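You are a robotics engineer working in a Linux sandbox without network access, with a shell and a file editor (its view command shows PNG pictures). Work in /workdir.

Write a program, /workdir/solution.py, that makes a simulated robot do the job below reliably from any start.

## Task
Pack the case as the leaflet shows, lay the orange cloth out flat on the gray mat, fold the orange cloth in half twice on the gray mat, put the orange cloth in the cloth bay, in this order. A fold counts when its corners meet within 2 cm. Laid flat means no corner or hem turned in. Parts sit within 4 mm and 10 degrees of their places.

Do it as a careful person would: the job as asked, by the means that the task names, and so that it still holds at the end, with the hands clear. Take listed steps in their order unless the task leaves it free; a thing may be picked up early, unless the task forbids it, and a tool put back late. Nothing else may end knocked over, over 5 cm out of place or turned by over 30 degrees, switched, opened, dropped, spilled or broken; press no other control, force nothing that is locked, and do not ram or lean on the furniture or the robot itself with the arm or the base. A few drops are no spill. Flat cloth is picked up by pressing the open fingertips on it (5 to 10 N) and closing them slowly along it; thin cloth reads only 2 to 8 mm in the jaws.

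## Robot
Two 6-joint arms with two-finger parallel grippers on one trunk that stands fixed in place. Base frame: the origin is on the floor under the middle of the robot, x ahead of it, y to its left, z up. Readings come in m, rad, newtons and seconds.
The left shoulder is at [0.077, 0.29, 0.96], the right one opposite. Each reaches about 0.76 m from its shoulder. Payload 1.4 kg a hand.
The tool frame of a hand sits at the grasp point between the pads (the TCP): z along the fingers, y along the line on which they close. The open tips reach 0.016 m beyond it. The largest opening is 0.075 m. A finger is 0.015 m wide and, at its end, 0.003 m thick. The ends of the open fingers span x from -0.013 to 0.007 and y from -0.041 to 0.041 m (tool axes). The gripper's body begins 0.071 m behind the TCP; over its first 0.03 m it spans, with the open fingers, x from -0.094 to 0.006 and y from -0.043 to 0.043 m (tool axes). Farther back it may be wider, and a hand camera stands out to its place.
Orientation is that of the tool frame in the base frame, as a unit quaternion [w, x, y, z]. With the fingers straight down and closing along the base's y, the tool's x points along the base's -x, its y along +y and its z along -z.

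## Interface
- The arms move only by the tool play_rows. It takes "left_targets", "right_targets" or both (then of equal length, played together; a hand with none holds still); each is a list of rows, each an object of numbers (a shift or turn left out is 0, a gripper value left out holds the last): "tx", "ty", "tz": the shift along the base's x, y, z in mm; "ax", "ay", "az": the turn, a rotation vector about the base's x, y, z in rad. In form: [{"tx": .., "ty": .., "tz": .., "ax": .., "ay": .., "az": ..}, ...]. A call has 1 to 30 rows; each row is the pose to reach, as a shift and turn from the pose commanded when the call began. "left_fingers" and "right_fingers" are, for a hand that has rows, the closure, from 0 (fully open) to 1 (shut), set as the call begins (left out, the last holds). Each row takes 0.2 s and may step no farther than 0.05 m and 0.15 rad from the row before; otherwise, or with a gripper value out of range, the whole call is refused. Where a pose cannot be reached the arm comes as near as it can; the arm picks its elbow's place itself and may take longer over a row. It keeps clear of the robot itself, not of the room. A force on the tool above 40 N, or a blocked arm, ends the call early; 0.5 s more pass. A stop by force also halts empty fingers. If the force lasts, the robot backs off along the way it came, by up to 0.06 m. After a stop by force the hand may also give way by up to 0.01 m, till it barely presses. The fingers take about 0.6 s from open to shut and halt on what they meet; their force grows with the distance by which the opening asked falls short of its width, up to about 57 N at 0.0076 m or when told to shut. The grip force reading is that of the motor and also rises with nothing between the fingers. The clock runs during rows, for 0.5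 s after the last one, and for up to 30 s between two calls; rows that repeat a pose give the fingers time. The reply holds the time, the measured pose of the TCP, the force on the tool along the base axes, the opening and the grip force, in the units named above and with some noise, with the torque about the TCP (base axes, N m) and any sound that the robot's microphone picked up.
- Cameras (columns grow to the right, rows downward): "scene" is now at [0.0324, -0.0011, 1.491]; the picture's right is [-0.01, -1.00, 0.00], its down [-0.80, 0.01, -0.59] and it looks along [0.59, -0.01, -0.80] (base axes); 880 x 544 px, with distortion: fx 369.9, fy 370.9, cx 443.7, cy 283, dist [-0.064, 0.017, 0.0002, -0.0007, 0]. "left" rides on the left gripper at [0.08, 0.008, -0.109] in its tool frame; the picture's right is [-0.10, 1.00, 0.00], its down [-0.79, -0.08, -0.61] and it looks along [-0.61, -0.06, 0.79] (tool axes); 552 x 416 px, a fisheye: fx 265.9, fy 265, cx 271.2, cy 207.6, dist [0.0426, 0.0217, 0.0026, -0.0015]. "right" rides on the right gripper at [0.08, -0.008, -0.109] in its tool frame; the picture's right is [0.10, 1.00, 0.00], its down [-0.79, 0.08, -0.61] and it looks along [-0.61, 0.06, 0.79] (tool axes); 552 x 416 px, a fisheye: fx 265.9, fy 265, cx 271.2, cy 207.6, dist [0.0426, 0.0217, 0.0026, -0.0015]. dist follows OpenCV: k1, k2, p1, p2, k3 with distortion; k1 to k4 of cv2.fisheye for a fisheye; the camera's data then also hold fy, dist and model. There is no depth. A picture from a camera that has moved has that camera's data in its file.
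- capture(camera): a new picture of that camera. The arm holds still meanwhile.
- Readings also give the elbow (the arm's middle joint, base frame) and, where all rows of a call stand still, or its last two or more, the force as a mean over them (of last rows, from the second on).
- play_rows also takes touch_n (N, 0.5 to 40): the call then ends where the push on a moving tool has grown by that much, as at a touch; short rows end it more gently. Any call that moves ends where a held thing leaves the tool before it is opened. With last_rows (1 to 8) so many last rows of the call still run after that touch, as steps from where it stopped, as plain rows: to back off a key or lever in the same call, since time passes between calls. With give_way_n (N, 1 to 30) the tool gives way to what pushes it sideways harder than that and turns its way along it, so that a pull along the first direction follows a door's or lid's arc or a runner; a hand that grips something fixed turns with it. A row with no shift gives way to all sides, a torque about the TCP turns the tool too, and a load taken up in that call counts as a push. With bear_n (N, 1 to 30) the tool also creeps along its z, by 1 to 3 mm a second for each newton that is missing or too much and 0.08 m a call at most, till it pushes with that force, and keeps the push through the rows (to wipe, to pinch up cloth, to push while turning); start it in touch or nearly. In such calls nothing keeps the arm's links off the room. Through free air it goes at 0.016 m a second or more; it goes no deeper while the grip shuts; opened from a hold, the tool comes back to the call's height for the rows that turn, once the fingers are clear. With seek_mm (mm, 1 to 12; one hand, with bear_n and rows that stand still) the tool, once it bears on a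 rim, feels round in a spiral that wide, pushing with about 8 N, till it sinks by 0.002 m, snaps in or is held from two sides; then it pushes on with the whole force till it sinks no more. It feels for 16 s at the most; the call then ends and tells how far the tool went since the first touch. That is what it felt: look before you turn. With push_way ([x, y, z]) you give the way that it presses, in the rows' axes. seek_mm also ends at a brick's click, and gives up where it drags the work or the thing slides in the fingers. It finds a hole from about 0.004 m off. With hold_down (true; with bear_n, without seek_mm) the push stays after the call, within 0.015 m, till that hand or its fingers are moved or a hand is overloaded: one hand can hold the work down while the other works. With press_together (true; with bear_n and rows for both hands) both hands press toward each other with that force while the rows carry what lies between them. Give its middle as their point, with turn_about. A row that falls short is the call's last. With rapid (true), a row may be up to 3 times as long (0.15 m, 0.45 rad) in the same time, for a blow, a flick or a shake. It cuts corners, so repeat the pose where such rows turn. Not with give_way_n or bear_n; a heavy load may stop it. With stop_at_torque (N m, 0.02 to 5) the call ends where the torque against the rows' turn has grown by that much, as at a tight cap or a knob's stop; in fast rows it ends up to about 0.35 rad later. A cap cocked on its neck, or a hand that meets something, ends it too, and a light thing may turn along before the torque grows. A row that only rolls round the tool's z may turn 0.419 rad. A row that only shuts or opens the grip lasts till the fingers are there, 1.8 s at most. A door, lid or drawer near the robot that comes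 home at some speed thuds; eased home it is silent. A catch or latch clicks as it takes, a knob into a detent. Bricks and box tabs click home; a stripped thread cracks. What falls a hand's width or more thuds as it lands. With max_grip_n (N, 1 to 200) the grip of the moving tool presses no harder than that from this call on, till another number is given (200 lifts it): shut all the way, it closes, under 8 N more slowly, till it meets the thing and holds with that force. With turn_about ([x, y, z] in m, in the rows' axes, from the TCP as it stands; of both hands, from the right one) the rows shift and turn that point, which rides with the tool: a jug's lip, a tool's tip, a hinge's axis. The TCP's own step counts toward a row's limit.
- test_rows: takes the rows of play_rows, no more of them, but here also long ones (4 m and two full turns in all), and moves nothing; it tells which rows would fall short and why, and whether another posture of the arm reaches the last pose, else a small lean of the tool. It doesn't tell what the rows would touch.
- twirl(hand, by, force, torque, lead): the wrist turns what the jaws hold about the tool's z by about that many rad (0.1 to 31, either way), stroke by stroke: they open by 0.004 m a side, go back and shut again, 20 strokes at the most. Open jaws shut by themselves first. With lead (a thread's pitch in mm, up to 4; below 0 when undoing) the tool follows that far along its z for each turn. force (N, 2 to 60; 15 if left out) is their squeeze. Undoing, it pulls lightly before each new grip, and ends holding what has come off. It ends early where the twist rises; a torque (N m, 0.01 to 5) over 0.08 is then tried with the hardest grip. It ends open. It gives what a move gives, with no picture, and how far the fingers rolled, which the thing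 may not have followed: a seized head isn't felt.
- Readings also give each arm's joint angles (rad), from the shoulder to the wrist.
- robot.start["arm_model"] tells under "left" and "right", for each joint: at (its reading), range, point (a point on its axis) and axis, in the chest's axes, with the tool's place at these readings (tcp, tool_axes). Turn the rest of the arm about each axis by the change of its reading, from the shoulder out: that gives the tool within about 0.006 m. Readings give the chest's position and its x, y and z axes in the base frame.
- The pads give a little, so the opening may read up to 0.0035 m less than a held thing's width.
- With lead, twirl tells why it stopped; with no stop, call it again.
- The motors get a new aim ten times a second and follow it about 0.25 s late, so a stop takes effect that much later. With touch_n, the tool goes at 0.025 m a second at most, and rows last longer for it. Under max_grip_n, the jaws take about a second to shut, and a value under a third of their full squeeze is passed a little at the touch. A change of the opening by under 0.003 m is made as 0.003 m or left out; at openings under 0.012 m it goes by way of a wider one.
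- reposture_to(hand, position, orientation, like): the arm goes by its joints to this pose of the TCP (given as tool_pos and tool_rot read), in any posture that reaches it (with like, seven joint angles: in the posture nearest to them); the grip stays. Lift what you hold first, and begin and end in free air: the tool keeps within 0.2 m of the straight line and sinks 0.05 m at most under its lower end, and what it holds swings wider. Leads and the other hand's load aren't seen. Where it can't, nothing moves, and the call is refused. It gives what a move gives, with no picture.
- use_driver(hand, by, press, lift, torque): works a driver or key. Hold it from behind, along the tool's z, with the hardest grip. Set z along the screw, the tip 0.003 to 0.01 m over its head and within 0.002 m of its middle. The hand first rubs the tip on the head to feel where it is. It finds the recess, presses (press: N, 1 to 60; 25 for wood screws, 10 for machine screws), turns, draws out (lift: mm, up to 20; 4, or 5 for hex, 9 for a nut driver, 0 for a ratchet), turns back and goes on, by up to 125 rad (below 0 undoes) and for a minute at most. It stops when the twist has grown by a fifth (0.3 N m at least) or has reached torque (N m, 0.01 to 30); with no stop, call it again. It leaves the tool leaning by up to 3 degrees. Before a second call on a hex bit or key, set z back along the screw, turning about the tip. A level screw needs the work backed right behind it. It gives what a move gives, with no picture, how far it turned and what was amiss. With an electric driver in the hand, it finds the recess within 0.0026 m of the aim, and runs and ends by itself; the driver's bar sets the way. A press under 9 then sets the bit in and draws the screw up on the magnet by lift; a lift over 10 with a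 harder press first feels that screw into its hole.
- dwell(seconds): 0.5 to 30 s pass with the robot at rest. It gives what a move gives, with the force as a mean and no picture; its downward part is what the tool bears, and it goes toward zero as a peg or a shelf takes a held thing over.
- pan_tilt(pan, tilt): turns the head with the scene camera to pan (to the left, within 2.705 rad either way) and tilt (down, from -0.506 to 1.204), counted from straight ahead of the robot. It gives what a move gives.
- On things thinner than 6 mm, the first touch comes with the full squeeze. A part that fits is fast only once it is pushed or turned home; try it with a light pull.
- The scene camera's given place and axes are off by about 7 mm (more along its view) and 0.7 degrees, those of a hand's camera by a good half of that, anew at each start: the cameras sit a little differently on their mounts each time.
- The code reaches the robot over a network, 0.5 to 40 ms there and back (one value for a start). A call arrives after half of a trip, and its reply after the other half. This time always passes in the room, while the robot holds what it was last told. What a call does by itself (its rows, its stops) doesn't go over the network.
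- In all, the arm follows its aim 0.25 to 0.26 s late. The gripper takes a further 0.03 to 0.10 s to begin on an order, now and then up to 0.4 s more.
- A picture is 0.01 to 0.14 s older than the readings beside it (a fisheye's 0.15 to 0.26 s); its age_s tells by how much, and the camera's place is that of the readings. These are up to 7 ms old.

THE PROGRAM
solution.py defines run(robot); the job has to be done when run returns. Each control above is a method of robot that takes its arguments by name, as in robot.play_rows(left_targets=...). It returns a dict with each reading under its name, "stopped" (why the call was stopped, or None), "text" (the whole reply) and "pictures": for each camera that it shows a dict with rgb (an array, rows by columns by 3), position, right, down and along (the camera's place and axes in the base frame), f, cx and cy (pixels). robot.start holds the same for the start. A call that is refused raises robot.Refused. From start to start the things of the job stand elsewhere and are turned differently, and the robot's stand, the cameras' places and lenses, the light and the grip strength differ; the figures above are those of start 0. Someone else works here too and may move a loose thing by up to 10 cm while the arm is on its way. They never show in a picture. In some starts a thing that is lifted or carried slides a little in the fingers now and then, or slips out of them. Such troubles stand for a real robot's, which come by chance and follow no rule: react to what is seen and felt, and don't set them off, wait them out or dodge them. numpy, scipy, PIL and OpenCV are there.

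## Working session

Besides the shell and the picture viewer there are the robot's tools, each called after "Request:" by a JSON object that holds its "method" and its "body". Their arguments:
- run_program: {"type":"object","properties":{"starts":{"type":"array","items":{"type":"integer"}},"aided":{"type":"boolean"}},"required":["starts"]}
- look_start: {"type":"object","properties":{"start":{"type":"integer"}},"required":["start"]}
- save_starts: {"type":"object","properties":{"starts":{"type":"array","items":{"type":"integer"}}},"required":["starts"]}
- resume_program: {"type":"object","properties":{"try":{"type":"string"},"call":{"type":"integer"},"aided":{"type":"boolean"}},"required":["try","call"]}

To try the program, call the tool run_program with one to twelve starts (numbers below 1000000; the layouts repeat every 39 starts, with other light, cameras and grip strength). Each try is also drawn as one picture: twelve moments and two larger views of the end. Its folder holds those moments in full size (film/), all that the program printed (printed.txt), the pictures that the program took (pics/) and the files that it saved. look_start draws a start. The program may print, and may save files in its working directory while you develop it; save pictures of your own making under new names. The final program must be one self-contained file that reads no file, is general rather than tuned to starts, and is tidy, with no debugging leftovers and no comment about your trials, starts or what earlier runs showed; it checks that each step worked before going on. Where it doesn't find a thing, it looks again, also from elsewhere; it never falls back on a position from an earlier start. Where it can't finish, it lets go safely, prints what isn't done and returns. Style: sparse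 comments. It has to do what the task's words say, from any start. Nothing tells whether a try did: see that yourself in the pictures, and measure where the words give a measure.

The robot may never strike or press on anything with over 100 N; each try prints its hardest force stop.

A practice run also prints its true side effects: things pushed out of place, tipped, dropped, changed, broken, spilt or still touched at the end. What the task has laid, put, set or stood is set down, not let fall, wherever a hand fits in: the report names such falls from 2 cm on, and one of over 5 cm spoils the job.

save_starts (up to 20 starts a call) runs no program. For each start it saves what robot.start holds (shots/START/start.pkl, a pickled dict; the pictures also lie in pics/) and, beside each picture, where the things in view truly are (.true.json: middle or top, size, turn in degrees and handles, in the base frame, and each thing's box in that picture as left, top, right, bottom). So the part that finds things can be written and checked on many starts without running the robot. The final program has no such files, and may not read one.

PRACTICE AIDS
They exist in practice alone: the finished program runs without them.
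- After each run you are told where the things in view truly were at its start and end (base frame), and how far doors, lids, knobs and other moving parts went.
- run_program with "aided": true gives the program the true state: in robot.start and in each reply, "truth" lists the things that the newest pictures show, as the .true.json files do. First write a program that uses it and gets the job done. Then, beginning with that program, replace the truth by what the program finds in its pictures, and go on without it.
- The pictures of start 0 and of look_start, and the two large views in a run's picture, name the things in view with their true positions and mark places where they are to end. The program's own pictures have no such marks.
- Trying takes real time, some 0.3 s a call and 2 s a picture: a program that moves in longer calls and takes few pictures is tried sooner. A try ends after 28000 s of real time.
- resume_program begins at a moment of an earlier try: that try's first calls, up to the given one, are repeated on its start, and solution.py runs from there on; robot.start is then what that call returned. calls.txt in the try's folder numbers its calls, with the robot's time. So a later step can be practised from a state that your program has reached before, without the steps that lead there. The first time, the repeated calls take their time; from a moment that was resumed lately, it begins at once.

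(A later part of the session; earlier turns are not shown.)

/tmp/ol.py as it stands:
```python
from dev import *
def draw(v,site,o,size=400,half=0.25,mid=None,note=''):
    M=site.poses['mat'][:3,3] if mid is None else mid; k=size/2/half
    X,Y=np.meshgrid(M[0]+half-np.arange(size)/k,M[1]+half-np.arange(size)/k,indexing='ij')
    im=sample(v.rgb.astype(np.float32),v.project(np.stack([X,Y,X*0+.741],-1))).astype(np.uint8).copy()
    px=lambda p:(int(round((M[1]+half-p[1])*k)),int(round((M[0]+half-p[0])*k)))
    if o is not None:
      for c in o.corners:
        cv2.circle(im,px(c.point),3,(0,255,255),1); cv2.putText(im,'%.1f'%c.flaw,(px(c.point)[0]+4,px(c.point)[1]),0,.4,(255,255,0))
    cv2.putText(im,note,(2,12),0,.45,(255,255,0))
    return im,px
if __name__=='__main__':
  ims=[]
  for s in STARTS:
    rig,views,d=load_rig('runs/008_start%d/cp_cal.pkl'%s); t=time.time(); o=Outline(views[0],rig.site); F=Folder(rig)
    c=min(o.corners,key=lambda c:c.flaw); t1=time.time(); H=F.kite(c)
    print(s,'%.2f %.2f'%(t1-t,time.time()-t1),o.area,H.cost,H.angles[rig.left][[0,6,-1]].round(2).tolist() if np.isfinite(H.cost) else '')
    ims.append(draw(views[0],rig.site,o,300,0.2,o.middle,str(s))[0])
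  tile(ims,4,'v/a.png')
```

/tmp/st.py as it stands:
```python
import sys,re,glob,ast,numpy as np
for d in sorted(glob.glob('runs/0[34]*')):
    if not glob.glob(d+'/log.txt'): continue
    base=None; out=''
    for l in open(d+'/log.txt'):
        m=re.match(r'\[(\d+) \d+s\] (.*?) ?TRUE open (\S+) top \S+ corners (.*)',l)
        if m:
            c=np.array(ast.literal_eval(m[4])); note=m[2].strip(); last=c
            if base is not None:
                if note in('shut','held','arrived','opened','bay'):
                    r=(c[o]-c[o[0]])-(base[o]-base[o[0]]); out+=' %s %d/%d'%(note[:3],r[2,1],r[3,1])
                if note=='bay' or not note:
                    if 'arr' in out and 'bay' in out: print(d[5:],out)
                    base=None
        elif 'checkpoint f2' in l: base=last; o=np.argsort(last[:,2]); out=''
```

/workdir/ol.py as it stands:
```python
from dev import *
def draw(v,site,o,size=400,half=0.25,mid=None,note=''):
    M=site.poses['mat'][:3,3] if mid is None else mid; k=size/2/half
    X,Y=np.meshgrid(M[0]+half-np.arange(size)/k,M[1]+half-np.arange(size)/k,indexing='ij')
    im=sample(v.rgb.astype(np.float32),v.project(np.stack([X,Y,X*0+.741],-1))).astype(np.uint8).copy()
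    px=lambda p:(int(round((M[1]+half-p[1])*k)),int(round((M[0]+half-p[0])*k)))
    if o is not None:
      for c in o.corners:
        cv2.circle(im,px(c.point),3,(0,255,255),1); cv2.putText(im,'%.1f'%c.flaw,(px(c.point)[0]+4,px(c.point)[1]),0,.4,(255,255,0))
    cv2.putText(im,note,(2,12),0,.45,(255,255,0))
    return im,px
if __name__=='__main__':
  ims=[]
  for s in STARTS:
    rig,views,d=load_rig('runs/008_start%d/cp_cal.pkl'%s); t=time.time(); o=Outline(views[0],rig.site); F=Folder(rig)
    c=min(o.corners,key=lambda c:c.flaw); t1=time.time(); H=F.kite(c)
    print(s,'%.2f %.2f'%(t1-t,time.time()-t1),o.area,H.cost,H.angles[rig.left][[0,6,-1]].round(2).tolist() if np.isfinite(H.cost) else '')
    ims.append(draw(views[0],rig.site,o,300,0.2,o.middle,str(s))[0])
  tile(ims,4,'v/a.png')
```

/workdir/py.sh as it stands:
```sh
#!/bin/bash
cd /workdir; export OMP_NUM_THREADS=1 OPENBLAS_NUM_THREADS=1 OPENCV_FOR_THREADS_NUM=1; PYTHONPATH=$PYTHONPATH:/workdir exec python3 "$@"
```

```bash
cd /workdir && cat src/h_pinch.py src/k_spread.py src/m_main.py; head -40 src/a_geom.py
```

```text
NIB, JAWS = vec(0.0, 0.0, 0.014), 0.03
STIFFNESS = vec(75, 75, 75, 15, 15, 15)
# The hand as balls (tool x, y, z, radius), and the arm's as shares of its links (link, share, radius).
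HAND_BALLS = np.array([(x, y, -0.085, 0.026) for x in (-0.076, -0.044, -0.012) for y in (-0.032, 0.0, 0.032)]
                      + [(-0.044, 0, -0.135, 0.04), (-0.03, 0, -0.045, 0.038), (-0.008, 0, -0.008, 0.022),
                         (0.045, 0, -0.118, 0.01), (0.086, 0, -0.116, 0.016)])
ARM_BALLS = ((0, 0.3, 0.055), (0, 0.65, 0.055), (1, 0.0, 0.055), (1, 0.35, 0.045), (1, 0.7, 0.045), (2, 0.0, 0.05),
             (2, 1.0, 0.053))
RADII = np.r_[HAND_BALLS[:, 3], [ball[2] for ball in ARM_BALLS]].astype(np.float32)
LEANS, ROLLS = (-0.3, -0.15, 0.0, 0.15, 0.3, 0.45, 0.6, 0.72), (-0.5, -0.25, 0.0, 0.25, 0.5)


def heading_of(way):
    return float(np.arctan2(way[1], way[0]))


def towards(angle):
    return vec(np.cos(angle), np.sin(angle), 0.0)


def nib_poses(point, angles):
    """For rows of yaw, lean and roll: the tool's poses that have the lowest edge of the shut fingertips at the point."""
    R = Rotation.from_euler("ZYX", np.reshape(angles, (-1, 3)) * (1, -1, -1)).as_matrix() @ DOWN
    T = np.tile(np.eye(4), (len(R), 1, 1))
    T[:, :3, :3] = R
    T[:, :3, 3] = point - R @ NIB - (R[:, 2] @ (FINGER_FACE[:2] - NIB).T).min(1)[:, None] * UP
    return T


def lowering(yaw, way):
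    """The sign of the roll that lowers the finger on this side."""
    return np.sign(towards(yaw + np.pi / 2) @ way)


def balls_of(arm, T):
    """The middles of the balls that stand for the arm, for each of the tool's poses."""
    joints = arm.chain.postures(T)[2]
    links = [joints[:, k] * (1 - share) + joints[:, k + 1] * share for k, share, _ in ARM_BALLS]
    hand = HAND_BALLS[:, :3] @ T[:, :3, :3].transpose(0, 2, 1) + T[:, None, :3, 3]
    return np.concatenate([hand, np.stack(links, 1)], 1).astype(np.float32)


def arms_apart(first, second):
    """The least gap between two arms, for each pose of the one with each of the other."""
    a, b = first.reshape(-1, 3) - first[0, 0], second.reshape(-1, 3) - first[0, 0]
    distance = np.sqrt(np.maximum(dot(a, a)[:, None] + dot(b, b) - 2 * a @ b.T, 0))
    return (distance.reshape(len(first), len(RADII), len(second), -1) - RADII[:, None, None] - RADII).min((1, 3))


class Stances:
    """The ways in which a hand can have its tips at a point and slide on: rows of yaw, lean and roll, each with a cost."""

    def __init__(self, arm, point, angles, cost, slide=None):
        self.arm, self.point, self.slides = arm, point, [np.zeros(3)] + ([] if slide is None else [slide])
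        margin = np.min([self._margins(nib_poses(point + slide, angles)) for slide in self.slides], 0)
        cost = cost + 0.4 * (np.maximum(0.3 - margin, 0) / 0.25) ** 2
        keep = np.flatnonzero(margin > 0.07)
        keep = keep[np.argsort(cost[keep])][:120]
        self.angles, self.T, self.cost = angles[keep], nib_poses(point, angles)[keep], cost[keep]

    def _margins(self, T):
        q, bend, _ = self.arm.chain.postures(T)
        q, limits = q - self.arm.errors[:6], self.arm.chain.limits
        return np.minimum(np.minimum(q - limits[:, 0], limits[:, 1] - q).min(1), bend - 0.34)

    def sound(self, k, room, opening, rise):
        near, poses = room.around(self.point, 0.3), [shifted(self.T[k], slide) for slide in self.slides]
        return (all(room.clearance(T, opening, near)[0] > 0.009 and room.over_case(T, opening) and self.arm.ease(T) > 0
                    for T in poses) and (not rise or self.arm.ease(shifted(poses[-1], rise * UP)) > -0.03))


def best_stances(choices, room, opening, rise=0.0):
    """The cheapest stance of each hand that keeps it clear of the room and the other arm, and the cost of them."""
    if not all(len(choice.cost) for choice in choices):
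        return None, np.inf
    total = choices[0].cost[:, None] + (choices[1].cost if len(choices) > 1 else 0.0)
    if len(choices) > 1:
        apart = arms_apart(*(balls_of(choice.arm, choice.T) for choice in choices))
        total = np.where(apart > 0.02, total + (np.maximum(0.045 - apart, 0) / 0.02) ** 2, np.inf)
    while np.isfinite(total.min()):
        picks = np.unravel_index(np.argmin(total), total.shape)
        unsound = [n for n, choice in enumerate(choices) if not choice.sound(picks[n], room, opening, rise)]
        if not unsound:
            return [choice.angles[k] for choice, k in zip(choices, picks)], float(total.min())
        for n in unsound:
            np.moveaxis(total, n, 0)[picks[n]] = np.inf
    return None, np.inf


class Handling:
    """How one or two hands pinch the cloth at the first of their points and carry it through the others.

    closings are the headings along which the fingers should close, turns how far the cloth has turned at each point;
    held gives the stances of hands that hold it already, slides how far they go on from the last point, and dips, for
    each point, toward which side and how far they should roll."""

    def __init__(self, room, routes, closings=None, turns=None, held=None, slides=None, opening=JAWS, slack=0.45,
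                 rolls=ROLLS, dips=None):
        self.arms, self.opening, self.slides, self.cost = list(routes), opening, slides or {}, np.inf
        self.routes = {arm: np.array(route) for arm, route in routes.items()}
        self.count, self.helpers = len(self.routes[self.arms[0]]), []
        self.rolls, self.dips = np.array(rolls), np.zeros((self.count, 3)) if dips is None else dips
        self.turns = turns or {arm: np.zeros(self.count) for arm in self.arms}
        starts = [([held[arm] for arm in self.arms], 0.0)] if held else self._starts(room, closings, slack)
        for first, cost in starts:
            angles, cost = self._follow(room, first, cost)
            if cost < self.cost:
                self.cost, self.angles = cost, {arm: np.array(angles)[:, n] for n, arm in enumerate(self.arms)}

    @property
    def feasible(self):
        return bool(np.isfinite(self.cost))

    def _starts(self, room, closings, slack):
        grid = np.array(list(itertools.product(np.linspace(-slack, slack, 7), LEANS, (0.0,))))
        cost = (grid[:, 0] / slack) ** 2 + (grid[:, 1] / 0.9) ** 2
        slides = self.slides if self.count == 1 else {}
        choices = [[Stances(arm, self.routes[arm][0], grid + (wrap(closings[arm] + turn), 0, 0), cost, slides.get(arm))
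                    for turn in (-np.pi / 2, np.pi / 2)] for arm in self.arms]
        return sorted((best_stances(both, room, self.opening, 0.03) for both in itertools.product(*choices)),
                      key=lambda start: start[1])

    def _follow(self, room, first, total):
        angles = [first]
        for k in range(1, self.count):
            if total >= self.cost:
                return None, np.inf
            choices, last = [], k == self.count - 1
            for n, arm in enumerate(self.arms):
                yaw, before = first[n][0] + self.turns[arm][k], angles[-1][n]
                wanted = vec(yaw, 0, towards(yaw + np.pi / 2) @ self.dips[k])
                steps = np.r_[-0.8, -0.4, -0.2, 0, 0.2, 0.4, 0.8, wanted[0] - before[0] + vec(-0.3, -0.15, 0, 0.15, 0.3)]
                options = np.array(list(itertools.product(before[0] + steps[np.abs(steps) < 1.1], LEANS, wanted[2] + self.rolls)))
                change = options - before - (self.turns[arm][k] - self.turns[arm][k - 1], 0, 0)
                cost = ((options - wanted) / ((0.25, 0.8, 0.1) if last else (0.8, 1.0, 0.7))) ** 2 + (change / 0.9) ** 2
                choices.append(Stances(arm, self.routes[arm][k], options, cost.sum(1), self.slides.get(arm) if last else None))
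            picks, cost = best_stances(choices, room, self.opening if last else 0.0, 0.03 * last)
            angles.append(picks)
            total += cost * (1 if last else 1 / self.count)
        return angles, total

    def assist(self, room, arm, point):
        """Adds the other hand, to bear on a point while this one takes hold, if there is room for it."""
        grid = np.array(list(itertools.product(np.linspace(-0.9, 0.9, 7), LEANS, arm.side * vec(0.45, 0.6))))
        choices = [Stances(own, self.routes[own][0], self.angles[own][:1], np.zeros(1)) for own in self.arms]
        picks = best_stances([*choices, Stances(arm, point, grid, np.sum(grid ** 2, 1))], room, self.opening, 0.03)[0]
        if picks:
            self.arms, self.helpers = [*self.arms, arm], [arm]
            self.routes[arm], self.angles[arm] = point[None], picks[-1][None]

    def only(self, arm):
        own = copy.copy(self)
        own.arms = [arm]
        return own

    def shift(self, shifts):
        for arm, shift in shifts.items():
            self.routes[arm] = self.routes[arm] + shift

    def pose(self, arm, k, shift=0.0):
        return nib_poses(self.routes[arm][k] + shift, self.angles[arm][k])[0]

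    def poses(self, keys, shift=0.0):
        return {arm: [self.pose(arm, k, shift) for k in keys] for arm in self.arms}

    def above(self, room, k, height, back=0.0):
        """Poses over one of the points, drawn back toward the shoulders, turned as little as may be from those there."""
        grid = np.array(list(itertools.product((-0.3, 0, 0.3), LEANS, ROLLS)))
        choices = []
        for arm in self.arms:
            options = grid + (self.angles[arm][k][0], 0, 0)
            way = (self.routes[arm][k] - arm.base) * (1, 1, 0)
            point = self.routes[arm][k] + height * UP - unit(way) * np.clip(norm(way) - 0.27, 0, back)
            choices.append(Stances(arm, point, options, np.sum((options - self.angles[arm][k]) ** 2, 1) / 0.2))
        picks = best_stances(choices, room, self.opening)[0] or [self.angles[arm][k] for arm in self.arms]
        return {choice.arm: nib_poses(choice.point, row)[0] for choice, row in zip(choices, picks)}


def pressing(arm, T, force):
    """Joint angles to command so that the tool at this pose pushes with that force."""
    q = arm.joints_for(T, arm.aimed)[0]
    return q + force @ arm.chain.forward(q)[1][:3] / STIFFNESS


SPAN = SIDE - 2 * FROM_SIDE - 0.01
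SQUARE = SIDE / 2 * np.array([(-1, -1, 0), (1, -1, 0), (1, 1, 0), (-1, 1, 0)])


class Spreader:
    """Lays the cloth out flat on the mat."""

    def __init__(self, hands):
        self.hands, self.rig, self.room = hands, hands.rig, hands.room
        x, y = hands.mat[0], np.clip(0.065, hands.mat[1] - 0.045, hands.mat[1] + 0.05)
        near = max(0.26, x - 0.145)
        self.courses = {1: (vec(min(x + 0.19, near + 0.3), y, TABLE_Z), vec(near, y, TABLE_Z)),
                        -1: (vec(max(0.2, x - 0.21), y, TABLE_Z), vec(min(x + 0.125, 0.51), y, TABLE_Z))}
        nearest = np.clip(x - 0.15, 0.235, 0.28) + SIDE / 2
        self.bounds = (vec(nearest, max(y - 0.015, hands.mat[1] - 0.045), TABLE_Z),
                       vec(nearest + 0.008, min(y + 0.015, hands.mat[1] + 0.055), TABLE_Z))
        self.chance = np.random.default_rng(0)
        self.tucks, self.areas = 0, []
        self.begin()

    def begin(self, shunned=(), doubt=0.0, drawn=None):
        """Notes that the cloth lies anew: at which points not to take it next, and which corner was drawn into reach."""
        self.shunned, self.doubt, self.drawn, self.brushed, self.pulls = shunned, doubt, drawn, [], 0

    def dragging(self, grip, goal, partner):
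        """One hand presses on a corner and slides it over the table, till its hem points to another place."""
        shares = np.linspace(0, 1, 4)
        turns = shares * wrap(heading_of(partner - goal) - heading_of(grip.along))
        route = np.linspace(grip.point + 0.005 * (grip.along - grip.into), goal, 4)
        return min((Handling(self.room, {arm: route}, {arm: heading_of(route[1] - arm.base) - turns[-1] / 2 + np.pi / 2},
                             {arm: turns}, opening=0.014, slack=0.6, rolls=(0,)) for arm in self.hands.arms),
                   key=lambda handling: handling.cost)

    def drag(self, handling):
        self.hands.press(handling, 4.0)
        self.hands.glide(handling.poses(range(handling.count)), 4.0)
        self.begin(drawn=handling.drawn)
        self.hands.withdraw(handling)

    def lifting(self, left, right, over):
        """Both hands take a corner each and lift the cloth, to lay it with the same face up at these corners or turned over."""
        grips = dict(zip(self.hands.arms, (left, right)))
        ahead = vec(np.sign(np.cross(left.along, left.into)[2]), 0, 0)
        span = min(norm(left.point - right.point), SPAN - 0.012)
        start, end = self.courses[-ahead[0] if over else ahead[0]]
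        way = curve(start, end, SIDE - 0.002, OVERTURNING if over else TRAILING)
        routes, turns = {}, {}
        for arm, grip in grips.items():
            beside = vec(0, arm.side * span / 2, 0)
            routes[arm] = [*curve(grip.point, 0.7 * start + 0.3 * end + beside, SIDE * 1.04, RISING),
                           0.4 * start + 0.6 * end + beside + 0.12 * UP, way[-1] + beside + (0, 0.01 * arm.side, 0) - 0.015 * ahead]
            turns[arm] = vec(0, 0, 0.25, 0.6, 0.9, 1, 1, 1) * wrap(-arm.side * np.pi / 2 - heading_of(grip.along))
        handling = Handling(self.room, routes, {arm: heading_of(grip.into) for arm, grip in grips.items()}, turns, slack=0.3)
        handling.ahead, handling.way, handling.over = ahead, way, over
        return handling

    def stretch(self, handling):
        """Moves the hands apart till the hem hangs straight, or the cloth holds them back; returns their span."""
        rig, (left, right) = self.rig, handling.arms
        span = norm(handling.routes[left][5] - handling.routes[right][5])
        for wider in np.linspace(span, SPAN, 2 + int((SPAN - span) / 0.014))[1:]:
            poses = {arm: handling.pose(arm, 5, (0, arm.side * (wider - span) / 2, 0)) for arm in handling.arms}
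            stopped = rig.play(rig.lines({arm: [T] for arm, T in poses.items()}, rest=1), free=False)
            behind = sum(arm.side * (apply(poses[arm], NIB) - apply(arm.T, NIB))[1] for arm in handling.arms)
            if stopped or behind > 0.009 or min(left.width, right.width) < EMPTY:
                log('   stretch', wider, 'behind', behind, left.width, right.width)  # DEV
                return wider - behind
        return SPAN

    def lay(self, lift):
        hands, arms = self.hands, lift.arms
        hands.pinch(lift)
        hands.carry(lift, 1, 5, 0.03)
        span = max(self.stretch(lift), 0.21)
        peek(hands, 'hanging')  # DEV
        routes, rest = {}, {}
        for arm in arms:
            beside = vec(0, arm.side * (span / 2 - 0.001), 0.002)
            routes[arm] = [lift.routes[arm][5] * (1, 0, 1) + (0, lift.way[0, 1] + beside[1], 0), *(lift.way + beside)]
            rest[arm] = np.full(len(routes[arm]), lift.angles[arm][0, 0] + lift.turns[arm][5] - lift.angles[arm][5, 0])
        down = Handling(self.room, routes, turns=rest, held={arm: lift.angles[arm][5] for arm in arms},
                        slides={arm: -0.022 * lift.ahead for arm in arms})
        log('down', down.cost, [down.angles[a][[1, -1]].round(2).tolist() for a in down.arms] if np.isfinite(down.cost) else '')  # DEV
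        hands.carry(down, 1, 1)
        hands.carry(down, 2, step=0.04)
        peek(hands, 'landed')  # DEV
        hands.open_out(down, -1, {arm: -lift.ahead for arm in arms})
        hands.slide(down, -1, {arm: -0.003 * lift.ahead + (0, 0.004 * arm.side, 0) for arm in arms})
        self.begin([route[-1] + 0.06 * lift.ahead * lift.over for route in down.routes.values()], 4.0 if lift.over else 1.0)
        hands.withdraw(down)

    def fetching(self, arm, point, into):
        """One hand lifts the cloth at a point and trails it across the mat."""
        middle, ahead = vec(min(self.hands.mat[0], 0.38), self.hands.mat[1], TABLE_Z + 0.002), vec(0, arm.side, 0)
        start, end = middle - 0.09 * ahead, middle + 0.15 * ahead
        route = [*curve(vec(*point[:2], self.hands.site.floor(point)), start, 0.28, RISING), *curve(start, end, 0.28, TRAILING)[3:]]
        turns = np.clip(np.arange(len(route)) / 4 - 0.25, 0, 1) * wrap(heading_of(-ahead) - heading_of(into))
        return Handling(self.room, {arm: route}, {arm: heading_of(into)}, {arm: turns}, slides={arm: 0.015 * ahead})

    def fetch(self, outline, corners):
        """Shakes the cloth up, or brings it back to the mat: by the first of these corners in reach, else by its middle."""
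        holds = [(grip.point, grip.into) for corner in corners for grip in (Grip(corner, True), Grip(corner, False))]
        for point, into in holds + [(point, towards(turn)) for point in outline.thickest() for turn in (0, np.pi / 2)]:
            fetch = min((self.fetching(arm, point, into) for arm in self.hands.arms), key=lambda handling: handling.cost)
            if fetch.feasible:
                log('DO fetch', fetch.cost)  # DEV
                self.hands.pinch(fetch)
                self.hands.carry(fetch, step=0.03)
                self.hands.open_out(fetch, -1, {arm: unit(slide) for arm, slide in fetch.slides.items()})
                self.begin(drawn=((0, 1), fetch.routes[fetch.arms[0]][-1]))
                self.hands.withdraw(fetch)
                return
        raise Setback("the cloth is not seen or out of reach")

    def brush(self, outline):
        """Strokes outward over a corner that may be turned in on top; tells whether there was one."""
        for ear in outline.ears() if self.tucks else ():
            route = np.array([ear.tip + (ear.blunt + 0.018) * ear.inward, ear.apex - 0.005 * ear.inward]) + 0.003 * UP
            if all(norm(ear.apex - point) > 0.08 for point in self.brushed):
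                self.brushed.append(ear.apex)
                stroke = min((Handling(self.room, {arm: route}, {arm: heading_of(ear.inward)}, opening=0.0, slack=0.6, rolls=(0,))
                              for arm in self.hands.arms), key=lambda handling: handling.cost)
                log('BRUSH', (ear.apex - self.hands.mat)[:2], ear.blunt, stroke.cost)  # DEV
                if stroke.feasible:
                    self.hands.come_down(stroke)
                    self.hands.carry(stroke, 0, step=0.012)
                    self.hands.withdraw(stroke)
                    return True
        return False

    def misses(self, quad):
        """The way from each corner to its place in the nearest square that lies on the mat and in easy reach."""
        points = np.array([corner.point for corner in quad])
        own = points - points.mean(0)
        turn = np.arctan2(np.cross(SQUARE, own)[:, 2].sum(), dot(SQUARE, own).sum())
        return np.clip(points.mean(0), *self.bounds) + SQUARE @ rot_z(np.clip(turn, -0.05, 0.05)).T - points

    def smoothing(self, pulls):
        """Both hands press on a corner each and slide it by a shift."""
        options = []
        for arms in (self.hands.arms, self.hands.arms[::-1]):
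            chosen = {arm: pulls[arms.index(arm)] for arm in self.hands.arms}
            points = {arm: corner.point + 0.018 * corner.inward for arm, (corner, _) in chosen.items()}
            options.append(Handling(self.room, {arm: [point] for arm, point in points.items()},
                                    {arm: heading_of(point - arm.base) + np.pi / 2 for arm, point in points.items()},
                                    slides={arm: shift for arm, (_, shift) in chosen.items()}, opening=0.012, slack=1.5))
        log('   smoothing', [round(h.cost, 1) for h in options])  # DEV
        return min(options, key=lambda handling: handling.cost)

    def smooth(self, outline, needed):
        """Draws the side that gains the most by it taut and toward its place; tells whether any was worth it."""
        quad = outline.quad()
        if (not quad or self.pulls > 5 or outline.area < 0.78 * SIDE ** 2 or sides_of(quad).min() < SIDE - 0.05
                or any(corner.flaw > 3 for corner in quad) or any(ear.blunt > 0.012 for ear in outline.ears())):
            return False
        misses, options = self.misses(quad), []
        for k in range(4):
            along = unit(quad[k].point - quad[k - 1].point)
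            outward, shifts = np.cross(along, UP), misses[[k - 1, k]]
            gain = (shifts[1] - shifts[0]) @ along + 0.5 * np.maximum(shifts @ outward - 0.004, 0).sum()
            shifts = shifts - np.outer(np.minimum(shifts @ outward, 0), outward) + np.outer((-0.0015, 0.0015), along)
            options.append((gain, list(zip((quad[k - 1], quad[k]), shifts))))
        log('gains', [int(g * 1000) for g, _ in options], (misses[:, :2] * 1000).astype(int).tolist())  # DEV
        for gain, pulls in sorted(options, key=lambda option: -option[0]):
            if gain > (0.003 if needed else 0.009 + 0.0015 * self.pulls) and (handling := self.smoothing(pulls)).feasible:
                self.pulls += 1
                self.hands.press(handling, 3.0)
                self.hands.slide(handling, 0, handling.slides)
                self.hands.withdraw(handling)
                return True
        return False

    def pairs(self, outline):
        """Pairs of corners that may be the ends of one hem, the likeliest first, each with its doubt."""
        shunned = [(point, self.doubt) for point in self.shunned] + [(ear.tip, 3.0) for ear in outline.ears()]
        ranked = [(pair[0].doubt + pair[1].doubt + abs(outline.along(*pair) - 0.25) / 0.035
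                   + sum(doubt for point, doubt in shunned for corner in pair if norm(corner.point - point) < 0.05)
                   - (4 if self.drawn and any(norm(pair[k].point - self.drawn[1]) < 0.05 for k in self.drawn[0]) else 0), *pair)
                  for pair in itertools.permutations(outline.corners, 2)
                  if 0.07 < norm(pair[0].point - pair[1].point) < 1.45 * SIDE]
        return sorted(ranked, key=lambda pair: pair[0])

    def rearrange(self, outline):
        """Lifts and lays the cloth by its likeliest hem, or first draws that hem within reach of both hands.

        A corner that stays turned in after that lies underneath with a set crease; turning the cloth over brings it up."""
        self.hands.look_from_the_sides()
        self.tucks = self.tucks + 1 if outline.ears() else 0
        over = self.tucks > 0 and self.tucks % 2 == 0
        self.areas = [*self.areas[-2:], outline.area / SIDE ** 2]
        stalled = len(self.areas) == 3 and np.ptp(self.areas) < 0.07 and not over
        best, pairs = (np.inf, None), [] if stalled else self.pairs(outline)[:4]
        log('pairs', [(round(float(d), 1), outline.corners.index(a), outline.corners.index(b)) for d, a, b in pairs])  # DEV
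        for doubt, first, second in pairs:
            if doubt >= best[0]:
                break
            grips = Grip(first, True), Grip(second, False)
            lift = min(self.lifting(*grips, over), self.lifting(*grips[::-1], over), key=lambda handling: handling.cost)
            log('  lift', lift.cost)  # DEV
            options = [(doubt + 0.1 * lift.cost, self.lay, lift)]
            if lift.cost > 4 and outline.area < 0.6 * SIDE ** 2:
                k = int(np.argmin([grip.point[1] for grip in grips]))
                left = grips[1 - k].point
                goal = vec(np.clip(left[0] + 0.06, 0.3, 0.43), max(min(left[1] - 0.22, 0.02), self.hands.mat[1] - 0.16), TABLE_Z)
                if norm(goal - grips[k].point) > 0.05:
                    drag = self.dragging(grips[k], goal, left)
                    drag.drawn = (k,), goal
                    options.append((doubt + (1.2 if self.drawn else 0.4) + 0.02 * drag.cost, self.drag, drag))
            best = min(best, *options, key=lambda option: option[0])
        if best[1] is None:
            self.areas = []
            self.fetch(outline, sorted(outline.corners, key=lambda corner: corner.doubt + self.chance.uniform(0, 1)))
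        else:
            log('DO', best[1].__name__, best[0], 'OVER' * over)  # DEV
            best[1](best[2])


def is_flat(outline):
    quad = outline.quad()
    return bool(quad and outline.area > 0.93 * SIDE ** 2 and sides_of(quad).min() > SIDE - 0.017
                and all(corner.flaw < SOUND for corner in quad) and outline.on_mat(0.006))


def run(robot):
    rig, packer, job = Rig(robot), None, None
    try:
        views = rig.calibrate()
        packer = Packer(rig)
        packer.do(views)
        checkpoint('packed', rig)  # DEV
        T0[0] = _now[0]  # DEV
        rig.park([rig.right], OPEN)
        job = ClothJob(rig, [part.body()[::3] for part in packer.parts])
        job.do()
        print("The case is packed and the cloth lies folded in its bay.")
    except (Setback, Unfinished, robot.Refused) as reason:
        log(traceback.format_exc())  # DEV
        loose = [row[0] for step in LEAFLET for row in step] if packer is None else [
            part.name for part in packer.parts if not part.packed]
        print("Stopped: %s. Not done: %sthe cloth." % (reason, "".join("the %s, " % name for name in loose)))
        with contextlib.suppress(Setback, Unfinished, robot.Refused):
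            if job:
                job.hands.clear()
            elif packer:
                packer.give_up()
"""Packs the tape care case, then spreads, folds and stows the orange cloth."""
import contextlib
import copy
import itertools

import cv2
import numpy as np
from scipy import ndimage, optimize, stats
from scipy.spatial.transform import Rotation

UP = np.array([0.0, 0.0, 1.0])
DOWN = np.diag([-1.0, 1.0, -1.0])
HANDS = ("left", "right")


def vec(*values):
    return np.array(values, float)


def unit(v):
    v = np.asarray(v, float)
    return v / (np.linalg.norm(v, axis=-1, keepdims=True) + 1e-12)


def norm(v):
    return float(np.linalg.norm(v))


def dot(a, b):
    return np.sum(a * b, -1)


def rot(rotvec):
    return cv2.Rodrigues(np.asarray(rotvec, float))[0]


def rotvec(matrix):
    return Rotation.from_matrix(matrix).as_rotvec()
```

```bash
cd /workdir && cat src/i_outline.py; cat st.py; cat f1b.py; python3 st.py 050; python3 f1b.py 050
```

```text
SOUND = 1.6


def line_through(points):
    """The middle of some points, the way in which they run from first to last, and how far they stray from it."""
    middle = points.mean(0)
    _, spreads, axes = np.linalg.svd(points - middle, full_matrices=False)
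    return middle, axes[0] * np.sign(axes[0] @ (points[-1] - points[0])), spreads[1] / np.sqrt(len(points))


def crossing(first, second):
    steps = np.linalg.lstsq(np.c_[first[1], -second[1]], second[0] - first[0], rcond=None)[0]
    return first[0] + steps[0] * first[1]


class Corner:
    """A point of an outline, with the straight sides that meet there; flaw is low for a corner of the hem."""

    def __init__(self, rim, index, steps=np.arange(6, 34)):
        self.index, self.tip, self.parallax = index, rim[index], 0.0
        lines = [line_through(rim.take(index + way * steps, 0, mode="wrap")) for way in (-1, 1)]
        self.sides = [line[1] for line in lines]
        self.inward = unit(sum(self.sides))
        self.angle = float(np.arccos(np.clip(self.sides[0] @ self.sides[1], -1, 1)))
        self.apex = crossing(*lines)
        self.blunt = norm(self.apex - self.tip)
        self.point = self.apex if self.blunt < 0.006 else self.tip
        self.flaw = abs(self.angle - np.pi / 2) / 0.35 + max(self.blunt - 0.003, 0) / 0.004 + sum(
            line[2] for line in lines) / 0.002

    @property
    def doubt(self):
        return min(self.flaw, 6.0) + max(self.parallax - 0.007, 0) / 0.005


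def orange_in(view, site, xs, ys, z):
    """Which points of a level plane the view shows as cloth, and which it shows at all."""
    shade, seen = from_above(view, shades(view, site), z, xs, ys)
    orange = seen & (shade[..., 1] > 0.33) & (shade[..., 2] < 0.1 - 0.6 * shade[..., 1])
    orange = cv2.morphologyEx(orange.astype(np.uint8), cv2.MORPH_OPEN, np.ones((3, 3)))
    return cv2.morphologyEx(orange, cv2.MORPH_CLOSE, np.ones((5, 5))) > 0, seen


def polygon_area(points):
    return float(np.sum(np.cross(points, np.roll(points, -1, 0))[:, 2]) / 2)


class Outline:
    """The cloth's rim on a level plane, as a view shows it: points a millimetre apart, anticlockwise."""

    def __init__(self, view, site, z=TABLE_Z):
        middle = site.poses["mat"][:3, 3]
        self.xs, self.ys = middle[0] + np.arange(-0.26, 0.3, 0.001), middle[1] + np.arange(-0.56, 0.44, 0.001)
        self.site, self.z = site, z
        self.orange, seen = orange_in(view, site, self.xs, self.ys, z + 0.001)
        self.free = ndimage.minimum_filter(seen, 25, mode="constant")
        found = max(cv2.findContours(self.orange.astype(np.uint8), cv2.RETR_EXTERNAL, cv2.CHAIN_APPROX_NONE)[0],
                    key=cv2.contourArea, default=np.zeros((1, 1, 2), np.int32))
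        self.area, self.corners, self.rim = cv2.contourArea(found) * 1e-6, [], np.zeros((1, 3))
        if self.area < 0.002:
            return
        cells = found[:, 0, ::-1]
        rim = np.c_[self.xs[cells[:, 0]], self.ys[cells[:, 1]], np.full(len(cells), z)]
        rim = ndimage.gaussian_filter1d(rim, 1.0, 0, mode="wrap")
        rim = np.vstack([rim, rim[:1]])[::1 if polygon_area(rim) > 0 else -1]
        along = np.r_[0, np.cumsum(np.linalg.norm(np.diff(rim, axis=0), axis=1))]
        self.rim = np.column_stack([np.interp(np.arange(0, along[-1], 0.001), along, rim[:, k]) for k in range(3)])
        self.middle = self.rim.mean(0)  # DEV
        back, on = (unit(np.roll(self.rim, way * 16, 0) - self.rim) for way in (1, -1))
        sharp = np.where(np.cross(on, back)[:, 2] > 0, dot(back, on), -1)
        peaks = (sharp == ndimage.maximum_filter1d(sharp, 25, mode="wrap")) & (sharp > -0.8)
        self.corners = [Corner(self.rim, index) for index in np.flatnonzero(peaks & self.free[self._cells(self.rim)])]

    def compare(self, others):
        """Notes how far each corner lies from its like in the other outlines; that grows with its height."""
        for corner in self.corners:
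            corner.parallax = min([min([norm(corner.tip - like.tip) for like in other.corners
                                        if like.inward @ corner.inward > 0.6] + [0.025])
                                   for other in others if other.free[self._cells(corner.tip)]], default=0.012)

    def _cells(self, points):
        cells = np.round((points[..., :2] - (self.xs[0], self.ys[0])) / 0.001).astype(int)
        return np.clip(cells[..., 0], 0, len(self.xs) - 1), np.clip(cells[..., 1], 0, len(self.ys) - 1)

    def mismatch(self, view, point, reach):
        """The share of the plane near a point in which another view differs: there the cloth is raised, or has moved."""
        steps = np.arange(-reach, reach + 0.0005, 0.001)
        orange, seen = orange_in(view, self.site, point[0] + steps, point[1] + steps, self.z + 0.001)
        near = np.dstack(np.meshgrid(steps, steps, indexing="ij"))
        seen &= np.linalg.norm(near, axis=2) < reach
        return float(np.mean((orange != self.orange[self._cells(near + point[:2])])[seen])) if seen.mean() > 0.4 else 0.0

    def on_mat(self, margin):
        return bool(self.site.within("mat", self.rim, MAT_HALF + margin).all())

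    def thickest(self):
        """Points well inside the cloth, the farthest from its rim first."""
        depth = ndimage.distance_transform_edt(self.orange)[::10, ::10]
        cells = np.argwhere(depth > 12)
        cells = 10 * cells[np.argsort(-depth[depth > 12])]
        points = np.c_[self.xs[cells[:, 0]], self.ys[cells[:, 1]], np.full(len(cells), self.z)]
        return points[apart(points, 0.035, 6)] if len(points) else points

    def ears(self):
        """Where a cloth that lies open has a corner turned in: the middle of each crease, with the hems that point beyond it."""
        box, ears = cv2.boxPoints(cv2.minAreaRect(np.float32(self.rim[:, :2]))), []
        for way in box - box.mean(0) if self.area > max(0.6 * SIDE ** 2, 0.84 * cv2.contourArea(box)) else ():
            ear = Corner(self.rim, np.argmax(self.rim[:, :2] @ way), np.arange(45, 100))
            ear = Corner(self.rim, np.argmin(np.linalg.norm(self.rim - ear.apex, axis=1)), np.arange(45, 100))
            if (0.006 < (ear.tip - ear.apex) @ ear.inward < 0.05 and abs(ear.angle - np.pi / 2) < 0.45
                    and not any(corner.flaw < SOUND and norm(corner.tip - ear.tip) < 0.025 for corner in self.corners)):
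                ears.append(ear)
        return ears

    def along(self, first, second):
        """How far it is along the rim from one corner on to another."""
        return (second.index - first.index) % len(self.rim) / 1000

    def quad(self):
        """The four corners that span the most, anticlockwise from the near right one; None unless they span the whole."""
        corners = max(itertools.combinations(self.corners, 4), default=None,
                      key=lambda four: polygon_area(np.array([corner.point for corner in four])))
        if corners is None or abs(polygon_area(np.array([corner.point for corner in corners])) / self.area - 1) > 0.12:
            return None
        first = int(np.argmin([corner.point[0] + corner.point[1] for corner in corners]))
        return corners[first:] + corners[:first]


def sides_of(quad):
    """The lengths of the right, far, left and near sides."""
    return np.array([norm(quad[k - 3].point - quad[k].point) for k in range(4)])
# stow: shift of LT, RT, RB against LB (x,y) since the mat, at each moment
import sys,re,glob,ast,numpy as np
for run in sys.argv[1:]:
  for d in sorted(glob.glob('runs/%s*'%run)):
    base=None; out=''
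    for l in open(d+'/log.txt'):
        m=re.match(r'\[(\d+) \d+s\] (.*?) ?TRUE open (\S+) top \S+ corners (.*)',l)
        if m:
            c=np.array(ast.literal_eval(m[4])); note=m[2].strip(); last=c
            if base is not None:
                if note:
                    r=(c[o]-c[o[0]])-(base[o]-base[o[0]]); out+=' | %s %d,%d %d,%d @%d,%d'%(note[0],*r[2,:2],*r[3,:2],c[o[0],1],c[o[0],2])
                if note=='bay' or not note:
                    if 'b' in out: print(d[9:],out)
                    base=None
        elif 'checkpoint flat' in l:
            k=np.argsort(last[:,0]); near=k[:2][np.argsort(last[k[:2],1])]; far=k[2:][np.argsort(last[k[2:],1])]; o=[far[1],near[1],near[0],far[0]]
        elif 'checkpoint f2' in l: base=last; out=''
# fold 1: bottom corners' movement at the late look and at the end; top relative to bottom
import sys,re,glob,ast,numpy as np
for run in sys.argv[1:]:
  for d in sorted(glob.glob('runs/%s*'%run)):
    st=None
    for l in open(d+'/log.txt'):
        m=re.match(r'\[(\d+) \d+s\] (.*?) ?TRUE open (\S+) top \S+ corners (.*)',l)
        if m:
            c=np.array(ast.literal_eval(m[4])); note=m[2].strip(); last=c
            if st is not None:
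                st[note]=c[order]
                if not note:
                    if 'trailed' in st:
                        t,e=st['trailed'],st['']; f=lambda a:'%d,%d'%tuple(a[:2]); la=st.get('late',t)
                        print(d[5:].ljust(12),'late B',f(la[0]-t[0]),f(la[3]-t[3]),'T-B',f(la[1]-la[0]),f(la[2]-la[3]),'| end B',f(e[0]-t[0]),f(e[3]-t[3]),'| T-B',f(e[1]-e[0]),f(e[2]-e[3]),'| spans',e[1,1]-e[2,1],e[0,1]-e[3,1],' '.join(ms))
                    st=None
        elif 'checkpoint flat' in l:
            k=np.argsort(last[:,0]); near=k[:2][np.argsort(last[k[:2],1])]; far=k[2:][np.argsort(last[k[2:],1])]; order=[far[1],near[1],near[0],far[0]]; st={}; ms=[]
        elif st is not None and 'misses' in l: ms.append(re.sub(r"'\w+':|\.0| ",'',l.split('misses')[1].strip()))
start28  | s -1,1 -2,-1 @100,6 | w -1,1 -3,-5 @-29,7 | w -1,3 -6,-3 @-75,6 | w -1,2 -7,-2 @-118,5 | w -2,2 -12,-3 @-182,1 | w -5,-2 -18,-16 @-223,24 | w -5,-3 -17,-19 @-248,19 | b -5,-4 -17,-19 @-246,19
start34  | s -2,1 -1,-1 @144,1 | w -1,1 0,-2 @-19,1 | w 0,1 -1,-2 @-69,1 | w -1,1 -2,-1 @-113,1 | w 0,-2 -2,-3 @-175,1 | w -3,-3 -5,-2 @-223,26 | w -1,-3 -3,-6 @-245,14 | b -1,-3 -3,-6 @-246,14
start36  | s 0,0 0,-5 @181,1 | w 1,-5 1,-10 @-14,2 | w 1,-6 0,-10 @-66,2 | w 1,-6 -1,-11 @-115,2 | w -1,-10 -3,-11 @-170,1 | w -2,-8 -3,-13 @-223,25 | w -1,-11 -2,-16 @-244,14 | b -1,-11 -2,-16 @-241,14
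start37  | s 0,1 -2,-5 @79,1 | w 6,-1 18,-48 @-50,1 | w 6,-1 6,-53 @-80,1 | w 6,0 3,-45 @-131,1 | w 6,11 -4,-37 @-185,2 | w 7,2 -16,-47 @-229,35 | w 4,2 -15,-49 @-250,31 | b 5,2 -16,-51 @-248,28
start38  | s 0,-1 0,-4 @89,1 | w 0,-1 3,-5 @-29,1 | w 1,0 2,-4 @-77,1 | w 1,0 2,-4 @-125,1 | w 2,8 2,8 @-191,1 | w 1,1 3,-1 @-234,14 | w 0,0 3,-3 @-260,14 | b 1,0 3,-2 @-255,14
start42  | s -1,0 -1,-4 @122,2 | w 0,-2 8,-21 @-43,2 | w 1,-2 3,-21 @-75,3 | w 1,-3 3,-21 @-118,3 | w 2,-2 1,-18 @-172,2 | w 2,-5 1,-26 @-225,18 | w 2,-4 1,-27 @-250,15 | b 2,-3 -1,-24 @-252,15
start48  | s -1,-3 -1,-4 @140,1 | w 2,-9 3,-11 @-12,1 | w 2,-9 3,-10 @-73,1 | w 2,-8 3,-10 @-120,1 | w 2,-10 2,-10 @-177,1 | w 2,-12 3,-10 @-225,14 | w 2,-10 4,-10 @-250,14 | b 2,-11 4,-11 @-248,14
start49  | s -3,-4 -2,-8 @134,1 | w -5,-11 -1,-15 @-30,1 | w -5,-11 -2,-14 @-80,1 | w -6,-10 -3,-14 @-127,1 | w -6,0 -5,-4 @-198,5 | w -7,-12 -4,-15 @-237,14 | w -8,-13 -4,-16 @-264,14 | b -7,-12 -2,-14 @-265,14
start51  | s -1,-4 0,-9 @136,1 | w 0,-7 5,-13 @-32,1 | w 0,-7 3,-12 @-78,1 | w 0,-6 2,-11 @-127,1 | w -2,-1 0,-3 @-191,1 | w -2,-7 0,-13 @-233,14 | w -2,-8 1,-14 @-260,14 | b -1,-7 -1,-13 @-250,14
050_start28  late B 3,-1 -7,0 T-B 61,6 71,-1 | end B -12,-2 -21,5 | T-B 12,3 24,3 | spans 251 251 {[1,-11],[2,-13]} {[22,-2],[10,1]}
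050_start34  late B -7,1 4,1 T-B 71,0 55,-6 | end B -23,0 -14,1 | T-B 19,-1 9,-2 | spans 262 261 {[-10,12],[-9,9]} {[11,1],[22,-0]}
050_start36  late B -6,1 2,1 T-B 68,-1 56,-3 | end B -22,0 -13,1 | T-B 18,-3 8,-2 | spans 261 262 {[-11,8],[-10,4]} {[13,1],[19,0]}
050_start37  late B 0,0 0,0 T-B 63,-1 64,-3 | end B -19,-5 10,-4 | T-B 12,0 29,4 | spans 257 261 {[-2,-1],[-1,-4]} {[17,1],[17,0]}
050_start38  late B -1,0 0,0 T-B 63,-1 66,-2 | end B -19,-1 -18,3 | T-B 14,0 16,-4 | spans 264 260 {[-11,3],[-5,-1]} {[13,2],[17,0]}
050_start41  late B -2,1 2,-1 T-B 62,-1 60,-3 | end B -22,-3 -16,2 | T-B 18,1 15,-5 | spans 263 257 {[-6,9],[-4,4]} {[14,1],[18,-1]}
050_start42  late B -5,1 5,1 T-B 72,2 57,-4 | end B -19,-1 -16,2 | T-B 14,1 11,-3 | spans 262 258 {[-7,5],[-7,4]} {[12,1],[21,0]}
050_start45  late B -5,1 4,1 T-B 70,-1 57,-7 | end B -18,4 -12,3 | T-B 16,-8 11,-3 | spans 258 263 {[-9,10],[-9,7]} {[11,0],[21,-0]}
050_start48  late B -2,0 1,0 T-B 64,-2 57,-5 | end B -14,1 -18,2 | T-B 11,-6 14,-6 | spans 261 261 {[-13,6],[-5,2]} {[16,1],[18,-0]}
050_start49  late B -4,1 2,0 T-B 65,-2 57,-2 | end B -16,0 -13,0 | T-B 18,-3 8,-2 | spans 261 262 {[-11,9],[-13,4]} {[12,2],[20,-0]}
050_start51  late B -4,1 3,0 T-B 62,-1 60,-3 | end B -21,1 -12,2 | T-B 16,-3 8,-1 | spans 258 260 {[-18,8],[-11,4]} {[12,1],[20,1]}
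```

```bash
cd /workdir && for s in 37 42 36 49; do echo $s; grep -nE "checkpoint f2|shut|way TRUE|bay TRUE|pressed" runs/050_start$s/log.txt | tail -14 | cut -c1-170; done; cat osheet.py; free -m
```

```text
37
375:[451 722s]   pressed left miss [-1.2 -0.1 -0.7] F [-4.9  6.4  9.6]
376:[453 728s]   shut left 0.0018 50.9000
377:[454 728s] shut TRUE open 0.2500 top 0.7800 corners [[-24, -247, 14], [-42, -298, 35], [-4, -249, 33], [-19, -249, 19]]
378:[454 728s] shut MEET [ 7.3 20.5 27.7 56.4 58.  62. ]
388:[473 764s]   pressed left miss [ 0.5 -1.1  0.4] F [ 2.4  1.4 10.6]
389:[473 764s]   pressed right miss [-0.4 -1.8 -1.6] F [-3.3 -2.3 10.1]
390:[475 767s]   shut left 0.0026 51.1000
391:[475 767s]   shut right 0.0022 14.7000
392:[476 767s] shut TRUE open 0.2600 top 0.7800 corners [[24, 35, 5], [-74, 99, 5], [-22, 194, 12], [-27, 146, 2]]
411:[500 805s]   pressed left miss [-2.5  1.4 -0.6] F [-1.  -0.8  9.5]
412:[500 805s]   pressed right miss [-1.3 -1.3 -1.2] F [ 0.2 -0.1 10.6]
413:[502 807s]   shut left 0.0020 11.4000
414:[502 807s]   shut right 0.0032 7.0000
415:[503 807s] shut TRUE open 0.4000 top 0.7750 corners [[128, -138, 1], [14, -16, 1], [165, 83, 1], [153, 74, 0]]
42
389:[466 753s] shut TRUE open 0.3000 top 0.7760 corners [[-23, -33, 1], [1, -197, 11], [-9, -195, 1], [-23, 18, 2]]
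390:[466 753s] shut MEET [14.3 51. ]
409:[488 793s]   pressed left miss [-2.5  0.6  1.2] F [ 0.2  1.8 13. ]
410:[488 793s]   pressed right miss [-1.1  1.4  3. ] F [ 1.1 -0.5 11. ]
411:[490 795s]   shut left 0.0020 7.3000
412:[490 795s]   shut right 0.0020 5.9000
413:[491 795s] shut TRUE open 0.2200 top 0.7690 corners [[-92, 60, 1], [-144, -156, 6], [-151, -180, 9], [-113, 52, 1]]
414:[491 795s] shut MEET [22.5 25.2]
432:[514 835s]   pressed left miss [-0.6 -0.8 -0.4] F [ 2.4 -0.1 10.9]
433:[514 835s]   pressed right miss [-1.3  1.3 -0.6] F [ 0.3 -0.8 11.4]
434:[516 837s]   shut left 0.0027 11.4000
435:[516 837s]   shut right 0.0015 54.6000
436:[517 837s] shut TRUE open 0.4500 top 0.7740 corners [[16, 74, 1], [157, -127, 11], [-19, -66, 0], [15, 106, 1]]
454:[540 883s]   pressed right miss [-1.5  0.1  1.9] F [-1.3 -1.2  8. ]
36
285:[401 624s] shut MEET [11.  18.2]
303:[417 646s] checkpoint f2 call 417
306:[423 657s]   pressed right miss [-0.1  0.3  1.1] F [ 0.9  0.5 10.6]
307:[423 657s]   pressed left miss [-1.5 -0.7  1. ] F [-1.4  0.7 10.6]
308:[429 668s]   shut right 0.0038 6.0000
309:[430 668s] shut TRUE open 0.2400 top 0.7630 corners [[-85, 181, 1], [-80, 174, 7], [-77, 187, 10], [-73, 180, 3]]
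310:[430 668s] shut MEET [10.  10.5 10.7 12.2 13.5 13.7]
312:[433 673s] way TRUE open 0.2400 top 0.7700 corners [[-6, -14, 2], [0, -26, 7], [3, -13, 11], [6, -15, 3]]
315:[435 674s] way TRUE open 0.2000 top 0.8080 corners [[5, -66, 2], [10, -78, 7], [14, -66, 10], [17, -68, 3]]
318:[437 676s] way TRUE open 0.1800 top 0.8200 corners [[8, -115, 2], [12, -128, 6], [17, -115, 9], [20, -117, 3]]
321:[439 678s] way TRUE open 0.2100 top 0.8120 corners [[3, -170, 1], [5, -183, 13], [10, -174, 4], [13, -176, 3]]
324:[441 680s] way TRUE open 0.2400 top 0.7870 corners [[-3, -223, 25], [-1, -238, 20], [3, -225, 23], [6, -228, 21]]
327:[443 682s] way TRUE open 0.2600 top 0.7820 corners [[-10, -244, 14], [-7, -262, 18], [-3, -249, 20], [0, -251, 16]]
330:[452 700s] bay TRUE open 0.2700 top 0.7750 corners [[-9, -241, 14], [-6, -259, 18], [-2, -246, 20], [1, -248, 16]]
49
370:[455 721s]   shut right 0.0023 10.0000
371:[456 721s] shut TRUE open 0.3900 top 0.7780 corners [[-11, -76, 3], [-60, -122, 3], [-80, 4, 1], [85, -22, 0]]
390:[480 759s]   pressed left miss [-1.   0.5  0.9] F [ 1.7  0.7 10.2]
391:[480 759s]   pressed right miss [-1.6  0.7  0.8] F [ 1.   0.1 10.8]
392:[482 761s]   shut left 0.0016 51.3000
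393:[482 761s]   shut right 0.0027 9.7000
394:[483 761s] shut TRUE open 0.3800 top 0.7680 corners [[-50, -126, 1], [-46, -149, 2], [-155, 64, 1], [3, -62, 1]]
412:[510 800s]   pressed left miss [-1.5 -0.1 -0.3] F [ 0.  -0.4 10.8]
413:[510 800s]   pressed right miss [-0.  -1.6  0.2] F [-1.2  1.1  8.9]
414:[512 802s]   shut left 0.0023 8.0000
415:[512 802s]   shut right 0.0020 15.1000
416:[513 802s] shut TRUE open 0.4600 top 0.7660 corners [[70, -115, 0], [117, -188, 1], [-42, 0, 0], [161, 87, 3]]
432:[533 835s]   pressed left miss [-1.9 -0.7 -0. ] F [-0.1 -0.3  7. ]
433:[533 835s]   pressed right miss [0.9 1.4 1.1] F [0.7 0.6 6.3]
# osheet.py out cols size run[:calls] ...  top-down scene views with outline corners and true corners
from ol import *
import re,ast
out,cols,size=sys.argv[1],int(sys.argv[2]),int(sys.argv[3]); ims=[]
for a in sys.argv[4:]:
    run,_,calls=a.partition(':'); run='runs/'+run; V=pickle.load(open(run+'/views.pkl','rb')); site=Site.__new__(Site); site.__dict__.update(V.pop('site')); txt=open(run+'/log.txt').read()
    for n in ([int(c) for c in calls.split(',')] if calls else [n for n in V if not V[n]['fisheye']]):
        v=unpack_views([V[n]])[0]; o=Outline(v,site); m=re.search(r'\[%d \d+s\].*TRUE open (\S+) top \S+ corners (.*)'%n,txt)
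        half=float(os.environ.get('HALF',0.25)); mid=o.middle if 'HALF' in os.environ and o.area>0.001 else None
        im,px=draw(v,site,None if 'NOC' in os.environ else o,size,half,mid,note='%s:%d %s'%(run.split('start')[-1],n,m[1][:4] if m else ''))
        if m:
            for k,c in enumerate(ast.literal_eval(m[2])): p=px(apply(site.poses['mat'],vec(*c)/1000)); cv2.drawMarker(im,p,(0,0,255),0,6); cv2.putText(im,str(k),(p[0]-10,p[1]+12),0,.4,(80,80,255))
        ims.append(im)
    while not calls and len(ims)%cols: ims.append(ims[0]*0)
tile(ims,cols,out)
               total        used        free      shared  buff/cache   available
Mem:            3984         380        3166          13         686        3603
Swap:              0           0           0
```

```bash
cd /workdir && for s in 37 42 ; do grep -E "way TRUE|checkpoint f2" runs/050_start$s/log.txt | cut -c1-12 | head -3 | tr '\n' ' '; done; A=$(grep -E "checkpoint f2" runs/050_start37/log.txt | head -1| sed 's/\[//; s/ .*//'); B=$(grep -E "checkpoint f2" runs/050_start42/log.txt | head -1| sed 's/\[//; s/ .*//'); ca=$(grep -E "way TRUE" runs/050_start37/log.txt | head -2 | sed 's/\[//; s/ .*//' | tr '\n' ',' | sed 's/,$//'); cb=$(grep -E "way TRUE" runs/050_start42/log.txt | head -2 | sed 's/\[//; s/ .*//' | tr '\n' ','| sed 's/,$//'); fa=${ca%%,*}; fb=${cb%%,*}; echo $A $ca $B $cb; NOC=1 HALF=0.14 ./py.sh osheet.py v/a.png 4 380 050_start37:$A,$((fa-3)),$ca 050_start42:$B,$((fb-3)),$cb
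```

```text
[403 644s] c [419 671s] w [421 673s] w [393 636s] c [409 663s] w [411 665s] w 403 419,421 393 409,411
```

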